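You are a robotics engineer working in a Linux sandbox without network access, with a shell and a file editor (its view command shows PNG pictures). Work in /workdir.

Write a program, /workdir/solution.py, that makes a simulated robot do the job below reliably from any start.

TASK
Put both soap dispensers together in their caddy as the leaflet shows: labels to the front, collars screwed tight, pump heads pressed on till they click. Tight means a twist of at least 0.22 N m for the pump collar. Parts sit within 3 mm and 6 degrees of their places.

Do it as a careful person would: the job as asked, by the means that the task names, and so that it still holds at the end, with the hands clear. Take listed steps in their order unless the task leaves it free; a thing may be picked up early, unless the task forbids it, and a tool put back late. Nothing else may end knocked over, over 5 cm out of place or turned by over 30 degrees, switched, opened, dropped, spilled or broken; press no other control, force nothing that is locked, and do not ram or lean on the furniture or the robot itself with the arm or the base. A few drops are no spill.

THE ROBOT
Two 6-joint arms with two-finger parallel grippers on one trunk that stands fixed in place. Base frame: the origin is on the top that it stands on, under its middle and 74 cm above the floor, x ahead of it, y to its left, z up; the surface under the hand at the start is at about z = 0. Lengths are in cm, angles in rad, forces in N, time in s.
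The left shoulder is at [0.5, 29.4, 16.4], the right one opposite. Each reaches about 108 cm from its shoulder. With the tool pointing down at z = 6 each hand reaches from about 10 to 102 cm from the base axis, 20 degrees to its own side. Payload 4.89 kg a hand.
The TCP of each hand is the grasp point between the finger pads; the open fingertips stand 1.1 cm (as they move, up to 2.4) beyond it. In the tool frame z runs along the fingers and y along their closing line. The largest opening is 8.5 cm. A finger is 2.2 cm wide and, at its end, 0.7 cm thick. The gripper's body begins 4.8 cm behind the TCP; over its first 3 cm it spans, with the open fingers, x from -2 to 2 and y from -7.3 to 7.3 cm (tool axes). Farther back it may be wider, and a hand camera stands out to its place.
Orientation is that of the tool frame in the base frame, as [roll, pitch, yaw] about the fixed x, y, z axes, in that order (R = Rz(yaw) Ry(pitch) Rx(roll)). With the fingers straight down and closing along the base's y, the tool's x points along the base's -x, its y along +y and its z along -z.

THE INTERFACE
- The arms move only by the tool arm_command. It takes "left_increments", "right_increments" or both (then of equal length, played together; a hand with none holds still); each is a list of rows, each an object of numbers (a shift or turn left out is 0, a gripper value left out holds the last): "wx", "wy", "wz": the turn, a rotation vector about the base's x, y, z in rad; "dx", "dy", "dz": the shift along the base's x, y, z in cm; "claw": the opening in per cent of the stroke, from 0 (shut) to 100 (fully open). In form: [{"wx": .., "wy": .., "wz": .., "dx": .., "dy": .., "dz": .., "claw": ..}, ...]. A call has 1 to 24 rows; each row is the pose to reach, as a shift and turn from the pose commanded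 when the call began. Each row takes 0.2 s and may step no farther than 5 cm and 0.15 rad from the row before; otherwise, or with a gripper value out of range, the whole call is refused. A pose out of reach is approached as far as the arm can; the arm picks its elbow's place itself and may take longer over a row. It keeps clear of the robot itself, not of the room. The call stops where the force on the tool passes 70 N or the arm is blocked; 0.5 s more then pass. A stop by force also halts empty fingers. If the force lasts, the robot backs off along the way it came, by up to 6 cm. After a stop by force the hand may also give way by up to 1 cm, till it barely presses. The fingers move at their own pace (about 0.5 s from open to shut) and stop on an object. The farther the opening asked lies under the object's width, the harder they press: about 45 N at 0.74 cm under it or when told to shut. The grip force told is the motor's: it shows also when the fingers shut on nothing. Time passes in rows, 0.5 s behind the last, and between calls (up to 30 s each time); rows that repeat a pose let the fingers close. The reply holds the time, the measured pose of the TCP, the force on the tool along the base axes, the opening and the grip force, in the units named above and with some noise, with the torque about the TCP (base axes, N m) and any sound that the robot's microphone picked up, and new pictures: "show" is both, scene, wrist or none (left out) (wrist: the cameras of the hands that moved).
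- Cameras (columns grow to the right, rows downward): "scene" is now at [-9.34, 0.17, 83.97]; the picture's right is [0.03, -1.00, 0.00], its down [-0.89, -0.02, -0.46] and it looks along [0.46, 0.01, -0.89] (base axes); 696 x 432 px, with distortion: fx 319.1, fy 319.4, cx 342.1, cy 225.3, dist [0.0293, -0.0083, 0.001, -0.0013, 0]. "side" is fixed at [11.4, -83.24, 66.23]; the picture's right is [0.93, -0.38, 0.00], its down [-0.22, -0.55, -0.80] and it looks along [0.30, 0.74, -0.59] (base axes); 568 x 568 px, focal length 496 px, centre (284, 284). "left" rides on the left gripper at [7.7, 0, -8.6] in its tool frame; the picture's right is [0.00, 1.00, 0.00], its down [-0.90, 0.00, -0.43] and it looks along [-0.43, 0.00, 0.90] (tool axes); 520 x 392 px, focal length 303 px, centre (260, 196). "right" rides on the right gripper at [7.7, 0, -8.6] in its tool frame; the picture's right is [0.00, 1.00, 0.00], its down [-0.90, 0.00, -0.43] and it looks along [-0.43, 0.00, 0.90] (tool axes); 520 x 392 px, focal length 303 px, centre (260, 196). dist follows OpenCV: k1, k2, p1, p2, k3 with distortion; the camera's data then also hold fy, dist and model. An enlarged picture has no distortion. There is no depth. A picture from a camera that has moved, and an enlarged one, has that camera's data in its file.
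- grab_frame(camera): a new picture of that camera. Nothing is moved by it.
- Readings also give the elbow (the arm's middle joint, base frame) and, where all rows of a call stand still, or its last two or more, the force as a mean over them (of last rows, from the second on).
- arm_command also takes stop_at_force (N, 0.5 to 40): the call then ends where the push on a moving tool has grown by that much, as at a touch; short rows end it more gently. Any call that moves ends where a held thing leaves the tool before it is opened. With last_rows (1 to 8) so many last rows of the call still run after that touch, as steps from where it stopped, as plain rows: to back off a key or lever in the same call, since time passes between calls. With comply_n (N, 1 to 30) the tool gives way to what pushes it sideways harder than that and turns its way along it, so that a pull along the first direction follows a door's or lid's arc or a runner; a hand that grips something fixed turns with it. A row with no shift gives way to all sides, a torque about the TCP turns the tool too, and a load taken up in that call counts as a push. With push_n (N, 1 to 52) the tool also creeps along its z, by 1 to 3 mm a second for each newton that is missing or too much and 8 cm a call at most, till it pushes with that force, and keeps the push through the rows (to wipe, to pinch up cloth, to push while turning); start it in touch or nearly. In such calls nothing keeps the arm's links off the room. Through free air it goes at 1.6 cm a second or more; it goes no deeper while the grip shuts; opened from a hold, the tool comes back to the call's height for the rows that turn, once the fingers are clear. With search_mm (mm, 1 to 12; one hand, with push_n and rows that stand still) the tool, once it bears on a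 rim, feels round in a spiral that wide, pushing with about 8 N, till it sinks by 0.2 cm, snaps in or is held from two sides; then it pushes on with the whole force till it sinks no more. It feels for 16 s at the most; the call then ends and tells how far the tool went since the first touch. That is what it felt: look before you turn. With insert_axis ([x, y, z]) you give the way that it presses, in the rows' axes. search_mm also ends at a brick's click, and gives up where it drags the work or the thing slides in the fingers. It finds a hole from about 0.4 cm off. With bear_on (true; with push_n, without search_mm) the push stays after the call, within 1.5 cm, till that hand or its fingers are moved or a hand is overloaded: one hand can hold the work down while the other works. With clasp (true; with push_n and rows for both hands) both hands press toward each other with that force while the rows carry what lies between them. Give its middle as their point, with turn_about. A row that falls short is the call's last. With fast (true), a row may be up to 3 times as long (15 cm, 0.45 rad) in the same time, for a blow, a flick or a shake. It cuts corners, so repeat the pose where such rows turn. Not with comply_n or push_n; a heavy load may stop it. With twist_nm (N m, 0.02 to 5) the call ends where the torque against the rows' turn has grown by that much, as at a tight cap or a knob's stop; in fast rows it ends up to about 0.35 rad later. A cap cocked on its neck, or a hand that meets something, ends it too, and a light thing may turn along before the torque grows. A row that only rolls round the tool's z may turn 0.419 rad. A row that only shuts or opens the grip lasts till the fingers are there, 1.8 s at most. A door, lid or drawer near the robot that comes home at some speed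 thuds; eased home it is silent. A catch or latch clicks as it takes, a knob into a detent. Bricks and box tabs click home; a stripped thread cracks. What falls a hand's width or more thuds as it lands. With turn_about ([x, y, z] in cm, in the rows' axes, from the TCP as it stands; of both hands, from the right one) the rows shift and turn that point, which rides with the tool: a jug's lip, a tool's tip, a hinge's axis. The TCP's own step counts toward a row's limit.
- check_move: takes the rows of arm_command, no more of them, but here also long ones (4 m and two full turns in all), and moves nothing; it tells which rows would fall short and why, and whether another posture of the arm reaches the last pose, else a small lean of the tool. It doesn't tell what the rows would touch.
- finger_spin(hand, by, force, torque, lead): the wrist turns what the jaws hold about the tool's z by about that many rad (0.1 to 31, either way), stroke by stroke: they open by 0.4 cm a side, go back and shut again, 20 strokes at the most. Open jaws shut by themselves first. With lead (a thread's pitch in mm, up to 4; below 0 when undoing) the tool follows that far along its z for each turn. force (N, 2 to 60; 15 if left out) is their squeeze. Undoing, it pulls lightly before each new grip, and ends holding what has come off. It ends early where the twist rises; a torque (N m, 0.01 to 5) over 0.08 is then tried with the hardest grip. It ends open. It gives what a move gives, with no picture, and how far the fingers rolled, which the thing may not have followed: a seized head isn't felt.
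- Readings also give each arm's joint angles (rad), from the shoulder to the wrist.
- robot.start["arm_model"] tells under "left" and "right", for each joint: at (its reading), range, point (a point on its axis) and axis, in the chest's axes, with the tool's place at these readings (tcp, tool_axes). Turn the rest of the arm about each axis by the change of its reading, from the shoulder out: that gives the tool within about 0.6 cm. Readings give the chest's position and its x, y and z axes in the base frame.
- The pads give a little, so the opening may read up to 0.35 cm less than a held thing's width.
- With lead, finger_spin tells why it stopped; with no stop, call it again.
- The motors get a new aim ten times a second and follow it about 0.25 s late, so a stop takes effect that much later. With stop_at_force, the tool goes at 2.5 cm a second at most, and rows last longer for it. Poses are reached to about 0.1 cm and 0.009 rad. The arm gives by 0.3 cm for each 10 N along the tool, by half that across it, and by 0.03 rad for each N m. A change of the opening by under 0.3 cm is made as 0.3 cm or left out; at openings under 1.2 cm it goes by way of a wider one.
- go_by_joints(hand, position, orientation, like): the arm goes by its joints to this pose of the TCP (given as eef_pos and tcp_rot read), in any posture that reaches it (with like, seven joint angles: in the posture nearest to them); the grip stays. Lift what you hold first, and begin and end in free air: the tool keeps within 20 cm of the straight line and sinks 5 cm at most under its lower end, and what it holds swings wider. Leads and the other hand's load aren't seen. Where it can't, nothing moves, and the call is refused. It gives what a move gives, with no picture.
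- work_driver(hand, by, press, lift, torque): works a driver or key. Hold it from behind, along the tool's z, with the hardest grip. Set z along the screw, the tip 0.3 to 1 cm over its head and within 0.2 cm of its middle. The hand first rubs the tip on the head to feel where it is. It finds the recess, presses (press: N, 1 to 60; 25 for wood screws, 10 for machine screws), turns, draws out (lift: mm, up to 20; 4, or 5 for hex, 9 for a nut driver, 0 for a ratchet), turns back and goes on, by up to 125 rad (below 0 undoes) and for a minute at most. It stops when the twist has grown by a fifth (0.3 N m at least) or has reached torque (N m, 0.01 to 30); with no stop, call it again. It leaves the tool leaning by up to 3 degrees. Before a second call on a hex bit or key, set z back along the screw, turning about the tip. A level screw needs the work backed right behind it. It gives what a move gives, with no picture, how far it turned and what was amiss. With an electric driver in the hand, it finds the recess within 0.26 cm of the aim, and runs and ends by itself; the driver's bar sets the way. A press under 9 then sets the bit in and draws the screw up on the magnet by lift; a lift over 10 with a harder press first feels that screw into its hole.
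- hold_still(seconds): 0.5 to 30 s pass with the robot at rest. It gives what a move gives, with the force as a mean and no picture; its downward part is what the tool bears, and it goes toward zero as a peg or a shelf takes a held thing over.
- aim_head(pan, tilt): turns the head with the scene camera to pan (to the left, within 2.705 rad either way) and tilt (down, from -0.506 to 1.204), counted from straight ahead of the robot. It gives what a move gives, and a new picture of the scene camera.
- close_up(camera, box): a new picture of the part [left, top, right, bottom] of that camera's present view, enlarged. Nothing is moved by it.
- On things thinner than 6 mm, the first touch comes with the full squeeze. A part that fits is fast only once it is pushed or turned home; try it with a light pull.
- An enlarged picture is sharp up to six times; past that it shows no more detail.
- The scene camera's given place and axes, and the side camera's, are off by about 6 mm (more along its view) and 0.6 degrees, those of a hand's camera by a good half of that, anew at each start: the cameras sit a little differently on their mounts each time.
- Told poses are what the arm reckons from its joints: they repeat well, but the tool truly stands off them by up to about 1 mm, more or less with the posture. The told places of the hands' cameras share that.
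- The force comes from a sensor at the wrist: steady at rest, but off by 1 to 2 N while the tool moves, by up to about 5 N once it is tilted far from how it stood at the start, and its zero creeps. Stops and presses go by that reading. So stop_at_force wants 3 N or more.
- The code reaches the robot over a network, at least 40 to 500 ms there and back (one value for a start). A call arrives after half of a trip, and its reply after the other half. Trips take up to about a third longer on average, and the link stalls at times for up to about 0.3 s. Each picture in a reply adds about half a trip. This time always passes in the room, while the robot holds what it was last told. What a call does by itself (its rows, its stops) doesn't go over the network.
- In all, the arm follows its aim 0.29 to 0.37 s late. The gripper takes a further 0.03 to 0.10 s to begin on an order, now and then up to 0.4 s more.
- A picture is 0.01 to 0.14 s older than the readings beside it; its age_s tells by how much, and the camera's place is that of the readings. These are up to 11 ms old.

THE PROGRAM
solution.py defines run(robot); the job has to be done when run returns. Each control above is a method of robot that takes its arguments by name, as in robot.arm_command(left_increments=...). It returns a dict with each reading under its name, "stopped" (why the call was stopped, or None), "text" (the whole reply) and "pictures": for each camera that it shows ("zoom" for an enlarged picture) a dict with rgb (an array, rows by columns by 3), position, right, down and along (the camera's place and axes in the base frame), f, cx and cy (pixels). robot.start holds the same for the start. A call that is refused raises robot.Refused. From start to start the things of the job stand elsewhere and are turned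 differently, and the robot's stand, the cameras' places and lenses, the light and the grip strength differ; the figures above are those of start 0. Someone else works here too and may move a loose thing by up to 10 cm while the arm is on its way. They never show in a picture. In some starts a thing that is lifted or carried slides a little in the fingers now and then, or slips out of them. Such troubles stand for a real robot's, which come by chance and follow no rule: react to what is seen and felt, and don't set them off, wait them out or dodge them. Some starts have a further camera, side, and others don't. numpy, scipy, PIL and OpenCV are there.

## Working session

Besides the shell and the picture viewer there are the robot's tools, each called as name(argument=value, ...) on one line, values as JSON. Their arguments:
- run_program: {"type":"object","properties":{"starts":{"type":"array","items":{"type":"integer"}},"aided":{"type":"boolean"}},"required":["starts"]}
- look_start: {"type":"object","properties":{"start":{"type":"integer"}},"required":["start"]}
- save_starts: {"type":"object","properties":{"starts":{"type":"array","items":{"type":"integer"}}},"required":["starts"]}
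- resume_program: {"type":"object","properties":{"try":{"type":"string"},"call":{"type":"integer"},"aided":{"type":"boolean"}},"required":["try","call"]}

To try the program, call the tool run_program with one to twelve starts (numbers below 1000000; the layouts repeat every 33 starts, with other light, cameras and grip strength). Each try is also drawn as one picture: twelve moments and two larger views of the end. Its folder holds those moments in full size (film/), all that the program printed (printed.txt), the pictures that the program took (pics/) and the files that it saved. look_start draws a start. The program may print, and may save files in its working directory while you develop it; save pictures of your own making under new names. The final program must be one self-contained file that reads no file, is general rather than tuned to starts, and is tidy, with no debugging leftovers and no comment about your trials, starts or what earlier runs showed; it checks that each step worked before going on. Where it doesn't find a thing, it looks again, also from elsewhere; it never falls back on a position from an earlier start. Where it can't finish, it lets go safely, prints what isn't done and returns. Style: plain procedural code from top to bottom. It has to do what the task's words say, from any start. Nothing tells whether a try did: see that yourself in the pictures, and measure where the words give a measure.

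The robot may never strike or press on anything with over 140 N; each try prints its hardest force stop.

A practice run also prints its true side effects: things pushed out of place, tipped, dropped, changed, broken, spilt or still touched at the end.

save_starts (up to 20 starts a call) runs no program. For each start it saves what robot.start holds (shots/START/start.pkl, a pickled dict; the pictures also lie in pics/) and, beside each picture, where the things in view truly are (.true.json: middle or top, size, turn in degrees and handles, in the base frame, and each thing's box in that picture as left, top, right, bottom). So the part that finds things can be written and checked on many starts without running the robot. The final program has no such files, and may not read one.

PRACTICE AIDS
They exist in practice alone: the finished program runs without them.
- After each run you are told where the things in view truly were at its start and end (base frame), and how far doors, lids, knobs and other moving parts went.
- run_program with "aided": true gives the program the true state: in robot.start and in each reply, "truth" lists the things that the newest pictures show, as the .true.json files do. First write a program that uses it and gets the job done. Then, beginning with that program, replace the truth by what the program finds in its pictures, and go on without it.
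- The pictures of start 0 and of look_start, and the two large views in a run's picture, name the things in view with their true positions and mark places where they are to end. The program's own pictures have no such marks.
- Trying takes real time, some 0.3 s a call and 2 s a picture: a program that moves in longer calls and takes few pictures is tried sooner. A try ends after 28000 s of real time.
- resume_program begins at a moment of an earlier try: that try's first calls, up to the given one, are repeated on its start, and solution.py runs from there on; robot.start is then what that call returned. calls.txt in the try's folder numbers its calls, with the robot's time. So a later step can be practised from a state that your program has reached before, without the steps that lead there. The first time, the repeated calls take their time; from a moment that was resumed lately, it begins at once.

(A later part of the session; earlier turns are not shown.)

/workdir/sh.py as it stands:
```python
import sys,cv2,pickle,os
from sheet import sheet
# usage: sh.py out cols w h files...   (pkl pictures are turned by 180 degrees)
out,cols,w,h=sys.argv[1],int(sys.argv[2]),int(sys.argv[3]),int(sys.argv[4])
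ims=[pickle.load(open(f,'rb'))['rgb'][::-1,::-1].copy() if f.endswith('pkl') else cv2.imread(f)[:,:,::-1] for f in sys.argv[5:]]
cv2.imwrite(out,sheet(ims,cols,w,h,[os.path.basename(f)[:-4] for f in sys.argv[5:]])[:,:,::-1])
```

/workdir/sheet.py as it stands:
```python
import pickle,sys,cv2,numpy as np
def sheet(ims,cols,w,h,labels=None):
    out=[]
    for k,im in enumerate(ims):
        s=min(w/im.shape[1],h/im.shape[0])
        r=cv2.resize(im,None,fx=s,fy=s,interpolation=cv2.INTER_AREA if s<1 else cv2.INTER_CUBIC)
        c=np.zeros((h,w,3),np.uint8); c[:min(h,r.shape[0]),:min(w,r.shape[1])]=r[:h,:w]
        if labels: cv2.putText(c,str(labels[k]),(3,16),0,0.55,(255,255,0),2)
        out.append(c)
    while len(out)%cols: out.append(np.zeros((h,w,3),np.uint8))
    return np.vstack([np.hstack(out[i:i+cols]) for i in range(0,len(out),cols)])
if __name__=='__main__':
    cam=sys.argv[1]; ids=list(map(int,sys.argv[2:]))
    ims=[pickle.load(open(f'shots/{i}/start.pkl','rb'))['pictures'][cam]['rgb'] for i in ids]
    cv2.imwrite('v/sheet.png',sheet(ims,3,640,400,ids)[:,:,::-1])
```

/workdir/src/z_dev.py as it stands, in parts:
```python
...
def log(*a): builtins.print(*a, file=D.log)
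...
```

run_program(starts=[226,200,202,203,206,211,214,215,220,224,228,230], aided=true)

```text
start 226: the program ran to its end; ended at 1087 s after 511 calls; force stops 0; side effects: none; picture: runs/025_start226/film.png
truly, at the start (base frame, cm): soap caddy middle [28.3, -4.4, 1.8], turned -107.0 degrees; hand soap bottle middle [15.3, 1.2, 5.7], turned -160.0 degrees; neck seal middle [13.2, 8.3, 0.4], turned 162.0 degrees; pump insert middle [37.3, -25.3, 8.1], turned -94.0 degrees; stem sleeve middle [39.6, -14.3, 0.6], turned -103.0 degrees; dish soap bottle middle [49.9, 25.5, 2.7], turned -101.0 degrees; neck seal middle [23.2, 29.5, 1.0], turned -180.0 degrees; pump insert middle [36.8, -34.2, 8.1], turned -94.0 degrees; stem sleeve middle [11.1, -16.7, 0.6], turned 154.0 degrees; pump collar middle [22.1, -20.8, 2.0], turned -94.0 degrees; pump head middle [28.5, -24.7, 2.1], turned -94.0 degrees; pump collar middle [19.0, -37.5, 2.0], turned 16.0 degrees; pump head middle [27.9, -33.7, 2.1], turned -94.0 degrees; leaflet middle [52.0, -5.0, 13.3], turned -90.0 degrees; bottle board middle [30.0, 19.0, 0.7], turned -90.0 degrees; pump board middle [29.6, -29.3, 5.7], turned -94.0 degrees
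truly, at the end (base frame, cm): soap caddy middle [28.3, -4.4, 1.8], turned -107.0 degrees; hand soap bottle middle [29.7, 0.0, 6.5], turned -109.0 degrees; neck seal middle [29.7, 0.0, 11.9], turned 173.0 degrees; pump insert middle [29.7, 0.0, 9.0], turned -66.0 degrees; stem sleeve middle [29.7, 0.0, 13.4], turned -90.0 degrees; dish soap bottle middle [26.9, -8.8, 6.5], turned -109.0 degrees; neck seal middle [26.9, -8.8, 11.9], turned 137.0 degrees; pump insert middle [27.0, -8.8, 9.0], turned -49.0 degrees; stem sleeve middle [27.0, -8.8, 13.4], turned 150.0 degrees; pump collar middle [29.7, 0.0, 11.8], turned -88.0 degrees; pump head middle [28.4, 0.4, 15.7], turned -108.0 degrees; pump collar middle [26.9, -8.8, 11.8], turned 2.0 degrees; pump head middle [25.7, -8.4, 15.7], turned -108.0 degrees; napkin middle [32.3, -58.3, 2.7], its own corners [[36.1, -58.1, 0.6], [40.0, -64.4, 2.5], [23.7, -71.2, 0.7], [24.4, -46.4, 4.4]], 36% lying open; linen basket middle [32.0, -60.5, 3.3], turned -90.0 degrees; pump board middle [29.6, -29.3, 5.7], turned -94.0 degrees
225 s: the green bottle is not where it was seen
408 s: the seal cannot be reached

start 200: the program ran to its end; ended at 773 s after 412 calls; force stops 0; side effects: none; picture: runs/025_start200/film.png
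truly, at the start (base frame, cm): soap caddy middle [34.0, 10.0, 1.8], turned -90.0 degrees; hand soap bottle middle [40.4, 50.9, 6.1], turned 62.0 degrees; neck seal middle [20.1, 31.5, 0.4], turned 143.0 degrees; pump insert middle [43.5, -10.5, 8.1], turned -90.0 degrees; stem sleeve middle [24.6, 5.2, 0.6], turned -50.0 degrees; dish soap bottle middle [21.3, 19.1, 5.7], turned 124.0 degrees; neck seal middle [44.1, 6.8, 0.4], turned 46.0 degrees; pump insert middle [43.5, -19.5, 8.1], turned -90.0 degrees; stem sleeve middle [20.8, 3.8, 0.6], turned 32.0 degrees; pump collar middle [28.0, -7.0, 2.0], turned -90.0 degrees; pump head middle [34.6, -10.5, 2.1], turned -90.0 degrees; pump collar middle [29.3, -24.4, 2.0], turned 6.0 degrees; pump head middle [34.6, -19.5, 2.1], turned -90.0 degrees; leaflet middle [60.8, 7.6, 13.3], turned -81.0 degrees; pump board middle [36.0, -15.0, 5.7], turned -90.0 degrees; napkin middle [37.2, -43.3, 2.7], its own corners [[41.1, -43.1, 0.6], [45.0, -49.4, 2.5], [28.7, -56.2, 0.7], [29.4, -31.4, 4.4]], 36% lying open
truly, at the end (base frame, cm): soap caddy middle [34.0, 10.0, 1.8], turned -90.0 degrees; hand soap bottle middle [34.0, 14.6, 6.5], turned -92.0 degrees; neck seal middle [34.1, 5.5, 11.9], turned 121.0 degrees; pump insert middle [34.0, 14.6, 9.0], turned -70.0 degrees; stem sleeve middle [34.1, 5.5, 13.4], turned -49.0 degrees; dish soap bottle middle [34.1, 5.4, 6.5], turned -91.0 degrees; pump insert middle [34.1, 5.5, 9.0], turned -63.0 degrees; stem sleeve middle [34.1, 14.5, 13.4], turned 24.0 degrees; pump collar middle [34.0, 14.6, 11.8], turned -79.0 degrees; pump head middle [32.7, 14.6, 15.7], turned -91.0 degrees; pump collar middle [34.1, 5.4, 11.8], turned 22.0 degrees; pump head middle [32.8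, 5.5, 15.7], turned -91.0 degrees; napkin middle [37.2, -43.3, 2.7], its own corners [[41.1, -43.1, 0.6], [45.0, -49.4, 2.5], [28.7, -56.2, 0.7], [29.4, -31.4, 4.4]], 36% lying open; linen basket middle [37.0, -45.5, 3.3], turned -90.0 degrees; bottle board middle [34.6, 36.6, 0.7], turned -86.0 degrees
354 s: the fingers missed the collar
502 s: the collar is not where it was seen

start 202: the program ran to its end; ended at 871 s after 403 calls; force stops 0; side effects: none; picture: runs/025_start202/film.png
truly, at the start (base frame, cm): soap caddy middle [34.5, -2.6, 1.8], turned -90.0 degrees; hand soap bottle middle [21.7, 28.4, 5.7], turned 178.0 degrees; neck seal middle [24.9, 15.1, 0.9], turned 147.0 degrees; pump insert middle [43.5, -20.5, 8.1], turned -90.0 degrees; stem sleeve middle [37.2, -15.0, 1.6], turned -20.0 degrees; dish soap bottle middle [38.5, 31.8, 6.7], turned -50.0 degrees; neck seal middle [39.2, 23.9, 1.4], turned -169.0 degrees; pump insert middle [43.5, -29.5, 8.1], turned -90.0 degrees; stem sleeve middle [45.3, -3.2, 0.6], turned 5.0 degrees; pump collar middle [26.9, -16.1, 2.0], turned 42.0 degrees; pump head middle [34.7, -20.5, 2.1], turned -90.0 degrees; pump collar middle [28.0, -33.0, 2.0], turned -90.0 degrees; pump head middle [34.7, -29.5, 2.1], turned -90.0 degrees; leaflet middle [59.4, -1.1, 13.3], turned -85.0 degrees; bottle board middle [35.2, 22.9, 0.7], turned -87.0 degrees; napkin middle [37.3, -53.3, 2.7], its own corners [[41.1, -53.1, 0.6], [45.0, -59.4, 2.5], [28.7, -66.2, 0.7], [29.4, -41.4, 4.4]], 36% lying open
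truly, at the end (base frame, cm): soap caddy middle [34.5, -2.5, 1.8], turned -90.0 degrees; hand soap bottle middle [34.5, 2.1, 6.5], turned -92.0 degrees; neck seal middle [34.6, -7.1, 11.9], turned 173.0 degrees; pump insert middle [34.6, -7.1, 9.0], turned -74.0 degrees; stem sleeve middle [34.6, -7.1, 13.4], turned -6.0 degrees; dish soap bottle middle [34.6, -7.1, 6.5], turned -91.0 degrees; neck seal middle [34.5, 2.1, 11.9], turned 161.0 degrees; pump insert middle [34.5, 2.1, 9.0], turned -46.0 degrees; stem sleeve middle [34.5, 2.1, 13.4], turned 20.0 degrees; pump collar middle [34.6, -7.1, 11.8], turned -125.0 degrees; pump head middle [33.1, 2.1, 15.7], turned -91.0 degrees; pump collar middle [34.5, 2.1, 11.8], turned -78.0 degrees; pump head middle [33.3, -7.1, 15.7], turned -91.0 degrees; napkin middle [37.3, -53.3, 2.7], its own corners [[41.1, -53.1, 0.6], [45.0, -59.4, 2.5], [28.7, -66.2, 0.7], [29.4, -41.4, 4.4]], 36% lying open; linen basket middle [37.0, -55.5, 3.3], turned -90.0 degrees

start 203: the program ran to its end; ended at 962 s after 484 calls; force stops 0; side effects: none; picture: runs/025_start203/film.png
truly, at the start (base frame, cm): soap caddy middle [32.9, 13.5, 1.8], turned -108.0 degrees; hand soap bottle middle [21.8, 58.2, 2.7], turned 91.0 degrees; neck seal middle [29.0, 40.5, 1.4], turned 88.0 degrees; pump insert middle [43.5, -5.5, 8.1], turned -90.0 degrees; stem sleeve middle [21.0, -18.5, 0.6], turned -82.0 degrees; dish soap bottle middle [19.6, 40.0, 6.1], turned 143.0 degrees; neck seal middle [42.8, 24.6, 0.4], turned -3.0 degrees; pump insert middle [43.5, -14.5, 8.1], turned -90.0 degrees; stem sleeve middle [19.4, 6.7, 0.6], turned 151.0 degrees; pump collar middle [28.0, -2.0, 2.0], turned -90.0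 degrees; pump head middle [34.6, -5.5, 2.1], turned -90.0 degrees; pump collar middle [28.0, -18.0, 2.0], turned -90.0 degrees; pump head middle [34.6, -14.5, 2.1], turned -90.0 degrees; leaflet middle [57.8, 14.2, 13.3], turned -92.0 degrees; pump board middle [36.0, -10.0, 5.7], turned -90.0 degrees; bottle board middle [32.8, 40.6, 0.7], turned -83.0 degrees
truly, at the end (base frame, cm): soap caddy middle [32.9, 13.5, 1.8], turned -108.0 degrees; hand soap bottle middle [34.3, 17.9, 6.5], turned -109.0 degrees; neck seal middle [34.3, 17.8, 11.9], turned 71.0 degrees; pump insert middle [31.5, 9.2, 9.0], turned -75.0 degrees; stem sleeve middle [34.4, 17.8, 13.4], turned -53.0 degrees; dish soap bottle middle [31.5, 9.2, 6.5], turned -109.0 degrees; neck seal middle [31.5, 9.1, 11.9], turned -30.0 degrees; pump insert middle [34.3, 17.8, 9.0], turned -65.0 degrees; stem sleeve middle [31.5, 9.2, 13.4], turned 160.0 degrees; pump collar middle [34.3, 17.9, 11.8], turned -97.0 degrees; pump head middle [30.2, 9.6, 15.6], turned -109.0 degrees; pump collar middle [31.5, 9.2, 11.8], turned -86.0 degrees; pump head middle [33.1, 18.3, 15.7], turned -108.0 degrees; napkin middle [37.2, -38.3, 2.7], its own corners [[41.1, -38.1, 0.6], [45.0, -44.4, 2.5], [28.7, -51.2, 0.7], [29.4, -26.4, 4.4]], 36% lying open; linen basket middle [37.0, -40.5, 3.3], turned -90.0 degrees; bottle board middle [32.8, 40.6, 0.7], turned -83.0 degrees
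816 s: the sleeve is not where it was seen

start 206: the program ran to its end; ended at 871 s after 401 calls; force stops 0; side effects: none; picture: runs/025_start206/film.png
truly, at the start (base frame, cm): soap caddy middle [35.6, 9.3, 1.8], turned -72.0 degrees; hand soap bottle middle [15.2, 27.6, 2.7], turned -91.0 degrees; neck seal middle [16.9, 13.9, 0.4], turned -179.0 degrees; pump insert middle [43.5, -10.5, 8.1], turned -90.0 degrees; stem sleeve middle [50.7, -14.3, 0.6], turned -161.0 degrees; dish soap bottle middle [20.6, 43.0, 5.7], turned -73.0 degrees; neck seal middle [24.8, 3.1, 0.4], turned 137.0 degrees; pump insert middle [43.5, -19.5, 8.1], turned -90.0 degrees; stem sleeve middle [39.5, -9.0, 1.6], turned 179.0 degrees; pump collar middle [28.0, -7.0, 2.0], turned -90.0 degrees; pump head middle [34.6, -10.5, 2.1], turned -90.0 degrees; pump collar middle [28.0, -23.0, 2.0], turned -90.0 degrees; pump head middle [34.6, -19.5, 2.1], turned -90.0 degrees; leaflet middle [57.0, 10.0, 13.3], turned -90.0 degrees; pump board middle [36.0, -15.0, 5.7], turned -90.0 degrees; napkin middle [37.2, -43.3, 2.7], its own corners [[41.1, -43.1, 0.6], [45.0, -49.4, 2.5], [28.7, -56.2, 0.7], [29.4, -31.4, 4.4]], 36% lying open
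truly, at the end (base frame, cm): soap caddy middle [35.6, 9.3, 1.8], turned -73.0 degrees; hand soap bottle middle [34.2, 13.7, 6.5], turned -74.0 degrees; neck seal middle [34.2, 13.7, 11.9], turned -166.0 degrees; pump insert middle [34.2, 13.7, 9.0], turned -78.0 degrees; stem sleeve middle [34.2, 13.6, 13.4], turned -131.0 degrees; dish soap bottle middle [37.0, 4.9, 6.5], turned -75.0 degrees; neck seal middle [37.0, 4.9, 11.9], turned 135.0 degrees; pump insert middle [37.0, 4.9, 9.0], turned -85.0 degrees; stem sleeve middle [37.1, 4.9, 13.4], turned -164.0 degrees; pump collar middle [34.2, 13.7, 11.8], turned -75.0 degrees; pump head middle [32.9, 13.3, 15.7], turned -73.0 degrees; pump collar middle [37.0, 4.9, 11.8], turned 131.0 degrees; pump head middle [35.7, 4.5, 15.7], turned -73.0 degrees; napkin middle [37.2, -43.3, 2.7], its own corners [[41.1, -43.1, 0.6], [45.0, -49.4, 2.5], [28.7, -56.2, 0.7], [29.4, -31.4, 4.4]], 36% lying open; linen basket middle [37.0, -45.5, 3.3], turned -90.0 degrees; bottle board middle [33.6, 32.4, 0.7], turned -93.0 degrees

start 211: the program ran to its end; ended at 737 s after 370 calls; force stops 0; side effects: none; picture: runs/025_start211/film.png
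truly, at the start (base frame, cm): soap caddy middle [33.4, 14.5, 1.8], turned -100.0 degrees; hand soap bottle middle [40.0, 53.5, 5.7], turned -80.0 degrees; neck seal middle [38.1, 31.6, 1.4], turned -53.0 degrees; pump insert middle [43.5, -5.5, 8.1], turned -90.0 degrees; stem sleeve middle [34.4, -23.2, 0.6], turned -115.0 degrees; dish soap bottle middle [18.8, 37.7, 6.1], turned 141.0 degrees; neck seal middle [27.9, 38.5, 1.4], turned 24.0 degrees; pump insert middle [43.5, -14.5, 8.1], turned -90.0 degrees; stem sleeve middle [24.6, 24.3, 0.6], turned -100.0 degrees; pump collar middle [28.0, -2.0, 2.0], turned -90.0 degrees; pump head middle [34.6, -5.5, 2.1], turned -90.0 degrees; pump collar middle [28.0, -18.0, 2.0], turned -90.0 degrees; pump head middle [34.6, -14.5, 2.1], turned -90.0 degrees; leaflet middle [58.6, 12.5, 13.3], turned -91.0 degrees; pump board middle [36.0, -10.0, 5.7], turned -90.0 degrees; bottle board middle [32.7, 39.8, 0.7], turned -88.0 degrees
truly, at the end (base frame, cm): soap caddy middle [33.4, 14.5, 1.8], turned -100.0 degrees; hand soap bottle middle [34.2, 19.1, 6.5], turned -101.0 degrees; neck seal middle [32.7, 10.0, 11.9], turned -97.0 degrees; pump insert middle [34.1, 19.1, 9.0], turned -73.0 degrees; stem sleeve middle [34.2, 19.1, 13.4], turned -39.0 degrees; dish soap bottle middle [32.6, 10.0, 6.5], turned -102.0 degrees; neck seal middle [34.2, 19.1, 11.9], turned 21.0 degrees; pump insert middle [32.7, 10.0, 9.0], turned -66.0 degrees; stem sleeve middle [32.7, 10.0, 13.4], turned -114.0 degrees; pump collar middle [34.2, 19.1, 11.8], turned 130.0 degrees; pump head middle [32.8, 19.3, 15.7], turned -99.0 degrees; pump collar middle [32.6, 10.0, 11.8], turned -77.0 degrees; pump head middle [31.3, 10.3,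 15.7], turned -101.0 degrees; napkin middle [37.2, -38.3, 2.7], its own corners [[41.1, -38.1, 0.6], [45.0, -44.4, 2.5], [28.7, -51.2, 0.7], [29.4, -26.4, 4.4]], 36% lying open; linen basket middle [37.0, -40.5, 3.3], turned -90.0 degrees

start 214: the program ran to its end; ended at 913 s after 424 calls; force stops 0; side effects: none; picture: runs/025_start214/film.png
truly, at the start (base frame, cm): soap caddy middle [35.7, 9.1, 1.8], turned -96.0 degrees; hand soap bottle middle [28.0, 52.7, 2.7], turned -178.0 degrees; neck seal middle [11.3, 23.2, 0.4], turned -174.0 degrees; pump insert middle [43.5, -10.5, 8.1], turned -90.0 degrees; stem sleeve middle [26.5, 20.5, 0.6], turned 33.0 degrees; dish soap bottle middle [48.8, 39.7, 5.7], turned 110.0 degrees; neck seal middle [40.8, 24.5, 1.4], turned 11.0 degrees; pump insert middle [43.5, -19.5, 8.1], turned -90.0 degrees; stem sleeve middle [55.2, -22.6, 0.6], turned 11.0 degrees; pump collar middle [26.7, -8.2, 2.0], turned -126.0 degrees; pump head middle [36.2, -10.5, 2.1], turned 93.0 degrees; pump collar middle [28.0, -23.0, 2.0], turned -90.0 degrees; pump head middle [34.7, -19.5, 2.1], turned -90.0 degrees; leaflet middle [60.9, 8.6, 13.3], turned -83.0 degrees; pump board middle [36.0, -15.0, 5.7], turned -90.0 degrees; bottle board middle [33.6, 34.7, 0.7], turned -92.0 degrees
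truly, at the end (base frame, cm): soap caddy middle [35.5, 9.0, 1.8], turned -97.0 degrees; hand soap bottle middle [36.1, 13.6, 6.5], turned -99.0 degrees; neck seal middle [35.0, 4.4, 11.9], turned 140.0 degrees; pump insert middle [35.0, 4.4, 9.0], turned -88.0 degrees; stem sleeve middle [35.1, 4.3, 13.4], turned 23.0 degrees; dish soap bottle middle [35.0, 4.4, 6.5], turned -98.0 degrees; neck seal middle [36.1, 13.5, 11.9], turned -7.0 degrees; pump insert middle [36.1, 13.5, 9.0], turned -56.0 degrees; stem sleeve middle [36.0, 13.6, 13.4], turned 37.0 degrees; pump collar middle [36.1, 13.6, 11.8], turned -118.0 degrees; pump head middle [33.7, 4.6, 15.7], turned -99.0 degrees; pump collar middle [35.0, 4.4, 11.8], turned -68.0 degrees; pump head middle [34.7, 13.7, 15.7], turned -98.0 degrees; napkin middle [37.2, -43.3, 2.7], its own corners [[41.1, -43.1, 0.6], [45.0, -49.4, 2.5], [28.7, -56.2, 0.7], [29.4, -31.4, 4.4]], 36% lying open; linen basket middle [37.0, -45.5, 3.3], turned -90.0 degrees; bottle board middle [33.6, 34.7, 0.7], turned -92.0 degrees
588 s: the collar is not where it was seen

start 215: the program ran to its end; ended at 739 s after 394 calls; force stops 0; side effects: none; picture: runs/025_start215/film.png
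truly, at the start (base frame, cm): soap caddy middle [34.1, 7.7, 1.8], turned -78.0 degrees; hand soap bottle middle [18.6, 27.1, 5.7], turned -96.0 degrees; neck seal middle [25.3, 26.3, 1.4], turned -168.0 degrees; pump insert middle [43.5, -10.5, 8.1], turned -90.0 degrees; stem sleeve middle [58.2, -18.5, 0.6], turned 92.0 degrees; dish soap bottle middle [44.5, 38.8, 6.7], turned -5.0 degrees; neck seal middle [21.9, 13.6, 0.4], turned 114.0 degrees; pump insert middle [43.5, -19.5, 8.1], turned -90.0 degrees; stem sleeve middle [42.7, -5.5, 1.6], turned 55.0 degrees; pump collar middle [26.2, -8.7, 2.0], turned 167.0 degrees; pump head middle [34.6, -10.5, 2.1], turned -90.0 degrees; pump collar middle [26.5, -22.0, 2.0], turned 35.0 degrees; pump head middle [34.6, -19.5, 2.1], turned -90.0 degrees; leaflet middle [60.3, 7.7, 13.3], turned -85.0 degrees; pump board middle [36.0, -15.0, 5.7], turned -90.0 degrees; napkin middle [37.2, -43.3, 2.7], its own corners [[41.1, -43.1, 0.6], [45.0, -49.4, 2.5], [28.7, -56.2, 0.7], [29.4, -31.4, 4.4]], 36% lying open
truly, at the end (base frame, cm): soap caddy middle [34.2, 7.7, 1.8], turned -78.0 degrees; hand soap bottle middle [33.2, 12.2, 6.5], turned -80.0 degrees; neck seal middle [33.2, 12.2, 11.9], turned 175.0 degrees; pump insert middle [35.2, 3.2, 9.0], turned -101.0 degrees; stem sleeve middle [33.1, 12.1, 13.4], turned 136.0 degrees; dish soap bottle middle [35.1, 3.2, 6.5], turned -80.0 degrees; neck seal middle [35.2, 3.2, 11.9], turned 103.0 degrees; pump insert middle [33.2, 12.2, 9.0], turned -67.0 degrees; stem sleeve middle [35.1, 3.2, 13.4], turned 71.0 degrees; pump collar middle [35.1, 3.2, 11.8], turned 8.0 degrees; pump head middle [31.8, 11.9, 15.7], turned -80.0 degrees; pump collar middle [33.2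, 12.2, 11.8], turned 48.0 degrees; pump head middle [33.8, 3.0, 15.7], turned -79.0 degrees; napkin middle [37.2, -43.3, 2.7], its own corners [[41.1, -43.1, 0.6], [45.0, -49.4, 2.5], [28.7, -56.2, 0.7], [29.4, -31.4, 4.4]], 36% lying open; linen basket middle [37.0, -45.5, 3.3], turned -90.0 degrees; bottle board middle [35.0, 34.0, 0.7], turned -90.0 degrees
620 s: the sleeve is not where it was seen
631 s: the sleeve is not where it was seen

start 220: the program ran to its end; ended at 759 s after 378 calls; force stops 0; side effects: none; picture: runs/025_start220/film.png
truly, at the start (base frame, cm): soap caddy middle [33.1, 9.0, 1.8], turned -85.0 degrees; hand soap bottle middle [20.9, 24.8, 5.7], turned 97.0 degrees; neck seal middle [28.0, 43.0, 1.4], turned -136.0 degrees; pump insert middle [43.5, -10.5, 8.1], turned -90.0 degrees; stem sleeve middle [22.9, -1.1, 0.6], turned 31.0 degrees; dish soap bottle middle [45.3, 47.9, 6.0], turned -72.0 degrees; neck seal middle [44.3, 16.8, 0.4], turned 143.0 degrees; pump insert middle [43.5, -19.5, 8.1], turned -90.0 degrees; stem sleeve middle [32.2, -29.3, 0.6], turned -39.0 degrees; pump collar middle [28.0, -7.0, 2.0], turned -90.0 degrees; pump head middle [36.8, -9.4, 2.1], turned -37.0 degrees; pump collar middle [28.0, -23.0, 2.0], turned -90.0 degrees; pump head middle [34.6, -19.5, 2.1], turned -90.0 degrees; leaflet middle [60.2, 9.6, 13.3], turned -89.0 degrees; pump board middle [36.0, -15.0, 5.7], turned -90.0 degrees; bottle board middle [35.0, 34.0, 0.7], turned -90.0 degrees
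truly, at the end (base frame, cm): soap caddy middle [32.7, 9.1, 1.8], turned -93.0 degrees; hand soap bottle middle [32.9, 13.6, 6.5], turned -95.0 degrees; neck seal middle [32.5, 4.5, 11.9], turned -172.0 degrees; pump insert middle [32.9, 13.6, 9.0], turned -83.0 degrees; stem sleeve middle [32.9, 13.6, 13.4], turned 40.0 degrees; dish soap bottle middle [32.5, 4.5, 6.5], turned -94.0 degrees; neck seal middle [33.0, 13.6, 11.9], turned 120.0 degrees; pump insert middle [32.5, 4.5, 9.0], turned -71.0 degrees; stem sleeve middle [32.5, 4.5, 13.4], turned 18.0 degrees; pump collar middle [32.9, 13.6, 11.8], turned 98.0 degrees; pump head middle [31.2, 4.6, 15.6], turned -95.0 degrees; pump collar middle [32.5, 4.5, 11.8], turned -72.0 degrees; pump head middle [31.6, 13.7, 15.7], turned -94.0 degrees; napkin middle [37.2, -43.3, 2.7], its own corners [[41.1, -43.1, 0.6], [45.0, -49.4, 2.5], [28.7, -56.2, 0.7], [29.4, -31.4, 4.4]], 36% lying open; linen basket middle [37.0, -45.5, 3.3], turned -90.0 degrees

start 224: the program ran to its end; ended at 852 s after 377 calls; force stops 0; side effects: none; picture: runs/025_start224/film.png
truly, at the start (base frame, cm): soap caddy middle [31.8, 9.2, 1.8], turned -79.0 degrees; hand soap bottle middle [22.0, 28.4, 6.2], turned -25.0 degrees; neck seal middle [36.3, 56.0, 0.4], turned 81.0 degrees; pump insert middle [43.5, -10.5, 8.1], turned -90.0 degrees; stem sleeve middle [19.8, 3.4, 0.6], turned -172.0 degrees; dish soap bottle middle [45.2, 52.3, 2.7], turned 169.0 degrees; neck seal middle [15.9, 14.3, 0.4], turned 118.0 degrees; pump insert middle [43.5, -19.5, 8.1], turned -90.0 degrees; stem sleeve middle [43.8, -1.1, 0.6], turned 102.0 degrees; pump collar middle [28.0, -7.0, 2.0], turned -90.0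 degrees; pump head middle [34.2, -10.1, 2.1], turned -18.0 degrees; pump collar middle [28.0, -23.0, 2.0], turned -90.0 degrees; pump head middle [34.6, -19.5, 2.1], turned -90.0 degrees; leaflet middle [57.0, 10.0, 13.3], turned -90.0 degrees; pump board middle [36.0, -15.0, 5.7], turned -90.0 degrees; bottle board middle [35.2, 32.7, 0.7], turned -89.0 degrees
truly, at the end (base frame, cm): soap caddy middle [31.8, 9.2, 1.8], turned -79.0 degrees; hand soap bottle middle [30.9, 13.7, 6.5], turned -81.0 degrees; neck seal middle [32.7, 4.7, 11.9], turned -16.0 degrees; pump insert middle [32.7, 4.7, 9.0], turned -93.0 degrees; stem sleeve middle [32.8, 4.7, 13.4], turned 179.0 degrees; dish soap bottle middle [32.7, 4.7, 6.5], turned -81.0 degrees; neck seal middle [31.0, 13.7, 11.9], turned 126.0 degrees; pump insert middle [31.0, 13.7, 9.0], turned -78.0 degrees; stem sleeve middle [31.0, 13.7, 13.4], turned 116.0 degrees; pump collar middle [30.9, 13.7, 11.8], turned -71.0 degrees; pump head middle [31.4, 4.5, 15.7], turned -80.0 degrees; pump collar middle [32.7, 4.7, 11.8], turned -67.0 degrees; pump head middle [29.6, 13.5, 15.7], turned -80.0 degrees; napkin middle [37.2, -43.3, 2.7], its own corners [[41.1, -43.1, 0.6], [45.0, -49.4, 2.5], [28.7, -56.2, 0.7], [29.4, -31.4, 4.4]], 36% lying open; linen basket middle [37.0, -45.5, 3.3], turned -90.0 degrees; bottle board middle [35.2, 32.7, 0.7], turned -89.0 degrees

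start 228: the program ran to its end; ended at 736 s after 367 calls; force stops 0; side effects: none; picture: runs/025_start228/film.png
truly, at the start (base frame, cm): soap caddy middle [36.0, 5.3, 1.8], turned -65.0 degrees; hand soap bottle middle [19.2, 29.1, 5.7], turned 1.0 degrees; neck seal middle [22.9, 11.9, 0.4], turned 150.0 degrees; pump insert middle [43.5, -15.5, 8.1], turned -90.0 degrees; stem sleeve middle [39.7, -28.7, 1.6], turned 56.0 degrees; dish soap bottle middle [44.6, 40.7, 6.3], turned 136.0 degrees; neck seal middle [40.8, 23.1, 1.4], turned 88.0 degrees; pump insert middle [43.5, -24.5, 8.1], turned -90.0 degrees; stem sleeve middle [37.5, -7.8, 0.6], turned 35.0 degrees; pump collar middle [28.0, -12.0, 2.0], turned -90.0 degrees; pump head middle [34.7, -15.5, 2.1], turned -90.0 degrees; pump collar middle [26.9, -29.6, 2.0], turned -64.0 degrees; pump head middle [34.7, -24.5, 2.1], turned -90.0 degrees; leaflet middle [58.7, 5.1, 13.3], turned -88.0 degrees; bottle board middle [35.5, 28.8, 0.7], turned -90.0 degrees; pump board middle [36.0, -20.0, 5.7], turned -90.0 degrees
truly, at the end (base frame, cm): soap caddy middle [36.0, 5.3, 1.8], turned -65.0 degrees; hand soap bottle middle [34.1, 9.5, 6.5], turned -68.0 degrees; neck seal middle [34.0, 9.5, 11.9], turned 156.0 degrees; pump insert middle [37.9, 1.1, 9.0], turned -75.0 degrees; stem sleeve middle [39.7, -28.7, 1.6], turned 56.0 degrees; dish soap bottle middle [37.9, 1.1, 6.5], turned -68.0 degrees; neck seal middle [37.9, 1.1, 11.9], turned 52.0 degrees; pump insert middle [34.0, 9.5, 9.0], turned -54.0 degrees; stem sleeve middle [34.0, 9.5, 13.4], turned 65.0 degrees; pump collar middle [34.1, 9.5, 11.8], turned -100.0 degrees; pump head middle [34.7, -15.5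, 2.1], turned -90.0 degrees; pump collar middle [37.9, 1.1, 11.8], turned -40.0 degrees; pump head middle [34.7, -24.5, 2.1], turned -90.0 degrees; pump board middle [36.0, -20.0, 5.7], turned -90.0 degrees; leaflet middle [58.7, 5.1, 13.3], turned -88.0 degrees; napkin middle [37.3, -48.3, 2.7], its own corners [[41.1, -48.1, 0.6], [45.0, -54.4, 2.5], [28.7, -61.2, 0.7], [29.4, -36.4, 4.4]], 36% lying open
677 s: the sleeve is not where it was seen
688 s: the sleeve is not where it was seen
696 s: the sleeve is not where it was seen
736 s: the sleeve cannot be reached

start 230: the program ran to its end; ended at 822 s after 428 calls; force stops 0; side effects: none; picture: runs/025_start230/film.png
truly, at the start (base frame, cm): soap caddy middle [34.4, 15.8, 1.8], turned -90.0 degrees; hand soap bottle middle [23.1, 25.1, 5.7], turned 81.0 degrees; neck seal middle [31.8, 45.5, 1.4], turned 8.0 degrees; pump insert middle [43.5, -5.5, 8.1], turned -90.0 degrees; stem sleeve middle [32.2, -0.6, 1.6], turned 133.0 degrees; dish soap bottle middle [19.1, 57.1, 2.7], turned -65.0 degrees; neck seal middle [43.1, 51.3, 1.0], turned 100.0 degrees; pump insert middle [43.5, -14.5, 8.1], turned -90.0 degrees; stem sleeve middle [25.4, 13.6, 0.6], turned -139.0 degrees; pump collar middle [28.0, -2.0, 2.0], turned -90.0 degrees; pump head middle [34.6, -5.5, 2.1], turned -90.0 degrees; pump collar middle [26.5, -19.7, 2.0], turned 1.0 degrees; pump head middle [34.6, -14.5, 2.1], turned -90.0 degrees; leaflet middle [60.8, 14.0, 13.3], turned -101.0 degrees; bottle board middle [33.9, 41.1, 0.7], turned -82.0 degrees; pump board middle [36.0, -10.0, 5.7], turned -90.0 degrees
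truly, at the end (base frame, cm): soap caddy middle [34.4, 15.8, 1.8], turned -91.0 degrees; hand soap bottle middle [34.5, 20.4, 6.5], turned -92.0 degrees; neck seal middle [34.5, 20.3, 11.9], turned -37.0 degrees; pump insert middle [34.5, 20.4, 9.0], turned -61.0 degrees; stem sleeve middle [34.5, 20.4, 13.4], turned 165.0 degrees; dish soap bottle middle [34.4, 11.1, 6.5], turned -92.0 degrees; neck seal middle [34.4, 11.1, 11.9], turned 58.0 degrees; pump insert middle [34.4, 11.1, 9.0], turned -77.0 degrees; stem sleeve middle [34.5, 11.2, 13.4], turned -136.0 degrees; pump collar middle [34.5, 20.4, 11.8], turned -77.0 degrees; pump head middle [33.2, 20.4, 15.7], turned -90.0 degrees; pump collar middle [34.4, 11.1, 11.8], turned 6.0 degrees; pump head middle [33.1, 11.2, 15.7], turned -92.0 degrees; napkin middle [37.2, -38.3, 2.7], its own corners [[41.1, -38.1, 0.6], [45.0, -44.4, 2.5], [28.7, -51.2, 0.7], [29.4, -26.4, 4.4]], 36% lying open; linen basket middle [37.0, -40.5, 3.3], turned -90.0 degrees; bottle board middle [33.9, 41.1, 0.7], turned -82.0 degrees
664 s: the sleeve is not where it was seen
```

```bash
cd /workdir && cat > sb.sh <<'EOF'
#!/bin/bash
# sb.sh run-dir [lines before] [lines after]: the setbacks of a run with their context
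grep -v "grab_frame\|close_up\|overview\|^     [a-z]" $1/log.txt | grep -B${2:-6} -A${3:-0} -P '^## (?!.*(is fitted|put together))' | sed 's/<fetch<install//; s/<install//; s/<grasp<fetch//' | cut -c1-${W:-200}
EOF
chmod +x sb.sh; for s in 228 215 230 203; do echo "=== $s"; grep "^ *\(spare \)\?sleeve" runs/025_start$s/log.txt | cut -c1-130; ./sb.sh runs/025_start$s 3; done
```

```text
=== 228
     sleeve 0.30 at[37.45 -7.77 -0.  ] tilt0.0 yaw-1 err[-0.05  0.03 -0.  ] truetilt0 dyaw54
     sleeve 0.15 at[ 27.99 -39.13   0.6 ] tilt84.7 yaw143 err[-12.2  -10.1   -0.94] truetilt0 dyaw177
    spare sleeve 0.14 at[ 32.24 -39.79   0.5 ] tilt100.6 yaw-109 err[ -7.28 -10.53  -1.21] truetilt0 dyaw-75
    spare sleeve 0.14 at[ 25.14 -16.27   1.03] tilt78.5 yaw180 err[-12.94  -8.49   0.55] truetilt0 dyaw-125
     sleeve 0.53 at[34.03  9.49 12.8 ] tilt0.0 yaw-155 err[ 0.03 -0.01  0.  ] truetilt0 dyaw-130
     sleeve 0.24 at[ 26.27 -11.14   0.79] tilt87.0 yaw-179 err[-14.03  17.56  -0.77] truetilt0 dyaw-145
    spare sleeve 0.22 at[ 25.16 -30.13   0.95] tilt95.6 yaw167 err[-13.94  -1.45  -0.71] truetilt0 dyaw-159
319 673s R travel<reach_one<inspect<grasp n14  p[ 31.14 -33.35   9.9 ] tilt43 yaw106 gap8.51 g0 F[ 3.4 -0.8  1.2]  
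322 677s R travel<reach_one<inspect<grasp n16  p[ 27.13 -32.11   9.7 ] tilt37 yaw-4 gap8.51 g0 F[ 3.2 -1.   0.7]  
    recognise sleeve 0.12 at[ 27.74 -38.73   0.85] tilt85.5 yaw168 err[-12.41  -9.63  -0.7 ] truetilt0 dyaw-158
## 677 s: the sleeve is not where it was seen
--
328 686s R travel<reach_one<inspect<grasp n20  p[ 36.77 -30.88  25.  ] tilt32 yaw73 gap8.51 g0 F[2.  0.  0.1]  
329 688s R travel<reach_one<inspect<grasp n7  p[ 36.09 -33.8    9.57] tilt43 yaw106 gap8.51 g0 F[ 3.3 -0.9  0.8]  
    recognise sleeve 0.11 at[ 32.15 -40.14   0.38] tilt106.3 yaw-109 err[ -7.38 -10.89  -1.38] truetilt0 dyaw-75
## 688 s: the sleeve is not where it was seen
332 692s R travel<reach_one<inspect<grasp n11  p[ 31.11 -16.73  10.33] tilt37 yaw94 gap8.51 g0 F[1.4 1.1 0.7]  
335 696s R travel<reach_one<inspect<grasp n16  p[ 30.06 -12.46  10.34] tilt43 yaw-16 gap8.51 g0 F[ 2.8 -0.3  0.6]  
    recognise sleeve 0.09 at[ 24.93 -16.68   0.21] tilt79.2 yaw-178 err[-15.36  12.02  -1.27] truetilt0 dyaw-144
## 696 s: the sleeve is not where it was seen
--
363 731s R travel<reach_one<inspect<grasp n13  p[ 28.93 -18.05   9.13] tilt46 yaw17 gap8.51 g0 F[-1.8  1.4  1.2]  
366 736s R travel<reach_one<inspect<grasp n16  p[ 30.35 -14.39  10.6 ] tilt35 yaw-102 gap8.51 g0 F[-1.2  1.3  1.1]  
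    recognise sleeve 0.34 at[ 26.2  -10.9    0.19] tilt89.6 yaw-158 err[-14.1   17.81  -1.41] truetilt0 dyaw-124
## 736 s: the sleeve cannot be reached
=== 215
     sleeve 0.37 at[ 58.18 -18.58   0.  ] tilt0.0 yaw0 err[-0.02 -0.08  0.  ] truetilt0 dyaw-2
     sleeve 0.20 at[ 58.31 -58.57   0.96] tilt106.1 yaw-2 err[ -0.47 -40.06   0.19] truetilt0 dyaw-4
    spare sleeve 0.18 at[ 26.74 -32.94   0.22] tilt100.9 yaw144 err[-15.5  -27.81  -1.49] truetilt0 dyaw179
    spare sleeve 0.17 at[42.64 -4.15  1.39] tilt88.1 yaw-85 err[-0.03  0.75 -0.19] truetilt0 dyaw-50
305 616s R travel<reach_one<inspect<grasp n6  p[ 60.32 -57.67  11.7 ] tilt14 yaw-91 gap8.51 g0 F[-0.7 -0.4  0. ]  
308 620s R travel<reach_one<inspect<grasp n15  p[ 56.83 -61.07  11.76] tilt14 yaw1 gap8.51 g0 F[-0.7  0.3  0.6]  
    recognise sleeve 0.13 at[ 58.44 -58.86  -0.14] tilt84.4 yaw-174 err[ 15.05 -53.23  -1.68] truetilt0 dyaw-139
## 620 s: the sleeve is not where it was seen
--
314 630s R travel<reach_one<inspect<grasp n20  p[ 29.85 -32.49  14.44] tilt13 yaw-91 gap8.51 g0 F[-0.4 -0.3  0.7]  
315 631s R travel<reach_one<inspect<grasp n1  p[ 29.77 -32.44  11.06] tilt13 yaw-91 gap8.51 g0 F[-0.3 -0.1 -0.2]  
    recognise sleeve 0.18 at[ 27.71 -34.57   0.55] tilt84.2 yaw-28 err[-14.55 -29.22  -0.99] truetilt0 dyaw7
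## 631 s: the sleeve is not where it was seen
=== 230
     sleeve 0.26 at[ 44.76 -10.03   1.84] tilt89.5 yaw-25 err[13.15 -9.52  0.24] truetilt0 dyaw-68
     sleeve 0.26 at[25.56 13.62 -0.  ] tilt0.0 yaw1 err[ 0.16  0.02 -0.  ] truetilt0 dyaw-130
    spare sleeve 0.24 at[32.27 -0.61  1.  ] tilt0.0 yaw1 err[ 0.07 -0.01  0.  ] truetilt0 dyaw-42
    spare sleeve 0.20 at[ 28.37 -28.97   0.63] tilt88.8 yaw-54 err[ -3.27 -28.61  -0.96] truetilt0 dyaw-97
     sleeve 0.26 at[32.26 -0.64  1.  ] tilt0.0 yaw0 err[ 0.06 -0.04  0.  ] truetilt0 dyaw-43
     sleeve 0.25 at[25.52 13.63  0.  ] tilt0.0 yaw0 err[0.12 0.03 0.  ] truetilt0 dyaw-131
    spare sleeve 0.22 at[ 46.46 -19.83   0.23] tilt94.3 yaw92 err[ 14.25 -19.83  -1.41] truetilt0 dyaw49
    spare sleeve 0.15 at[ 25.63 -13.37   2.7 ] tilt77.0 yaw-174 err[ -7.15 -12.81   1.24] truetilt0 dyaw143
308 659s R travel<reach_one<inspect<grasp n12  p[41.9  -5.91 11.74] tilt24 yaw3 gap8.51 g0 F[ 1.2 -0.7 -0.6]  
311 664s R travel<reach_one<inspect<grasp n19  p[48.04 -9.02 12.84] tilt14 yaw-91 gap8.51 g0 F[-0.6  1.3  0.6]  
    recognise sleeve 0.12 at[ 44.1  -10.29   1.97] tilt99.6 yaw177 err[12.49 -9.68  0.27] truetilt0 dyaw134
## 664 s: the sleeve is not where it was seen
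=== 203
     sleeve 0.44 at[19.44  6.68  0.  ] tilt0.0 yaw1 err[ 0.04 -0.02  0.  ] truetilt0 dyaw-60
     sleeve 0.29 at[ 46.   -10.07   1.5 ] tilt91.3 yaw-22 err[24.41  8.51  0.89] truetilt0 dyaw150
    spare sleeve 0.27 at[ 21.05 -18.54   0.  ] tilt0.0 yaw-0 err[ 0.05 -0.04  0.  ] truetilt0 dyaw172
    spare sleeve 0.26 at[ 45.94 -10.13   1.63] tilt89.9 yaw-149 err[24.35  8.4   1.03] truetilt0 dyaw23
     sleeve 0.46 at[31.56  9.06 12.8 ] tilt0.0 yaw162 err[ 0.06 -0.04  0.  ] truetilt0 dyaw93
     sleeve 0.29 at[ 21.04 -18.49   0.  ] tilt0.0 yaw1 err[0.04 0.01 0.  ] truetilt0 dyaw173
    spare sleeve 0.28 at[ 47.09 -12.45   1.51] tilt99.3 yaw-12 err[25.5   6.09  0.81] truetilt0 dyaw160
383 815s L travel<reach_one<inspect<grasp n20  p[ 47.92 -11.05  24.94] tilt14 yaw91 gap8.52 g0 F[-0.1 -0.2  0.2]  
384 816s L travel<reach_one<inspect<grasp n3  p[ 47.93 -10.98  12.45] tilt14 yaw91 gap8.52 g0 F[ 0.  -0.3  0.1]  
    recognise sleeve 0.01 at[ 45.95 -10.54   1.43] tilt90.2 yaw40 err[24.37  8.09  0.82] truetilt0 dyaw-148
## 816 s: the sleeve is not where it was seen
```

```bash
cd /workdir && ls runs/025_start228/d | grep -i "survey\|rec_sl"; python sh.py v/a.png 3 520 392 $(ls runs/025_start228/d/*survey[012].jpg | tail -6) $(ls runs/025_start228/d/*rec_slee* | tail -3)
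```

```text
0056_survey0.jpg
0056_survey1.jpg
0056_survey2.jpg
0056_survey3.jpg
0056_survey4.jpg
0056_survey5.jpg
0298_rec_sleev.jpg
0323_rec_sleev.jpg
0330_rec_sleev.jpg
0336_rec_sleev.jpg
0359_survey0.jpg
0359_survey1.jpg
0359_survey2.jpg
0359_survey3.jpg
0359_survey4.jpg
0359_survey5.jpg
0359_survey6.jpg
0367_rec_sleev.jpg
```

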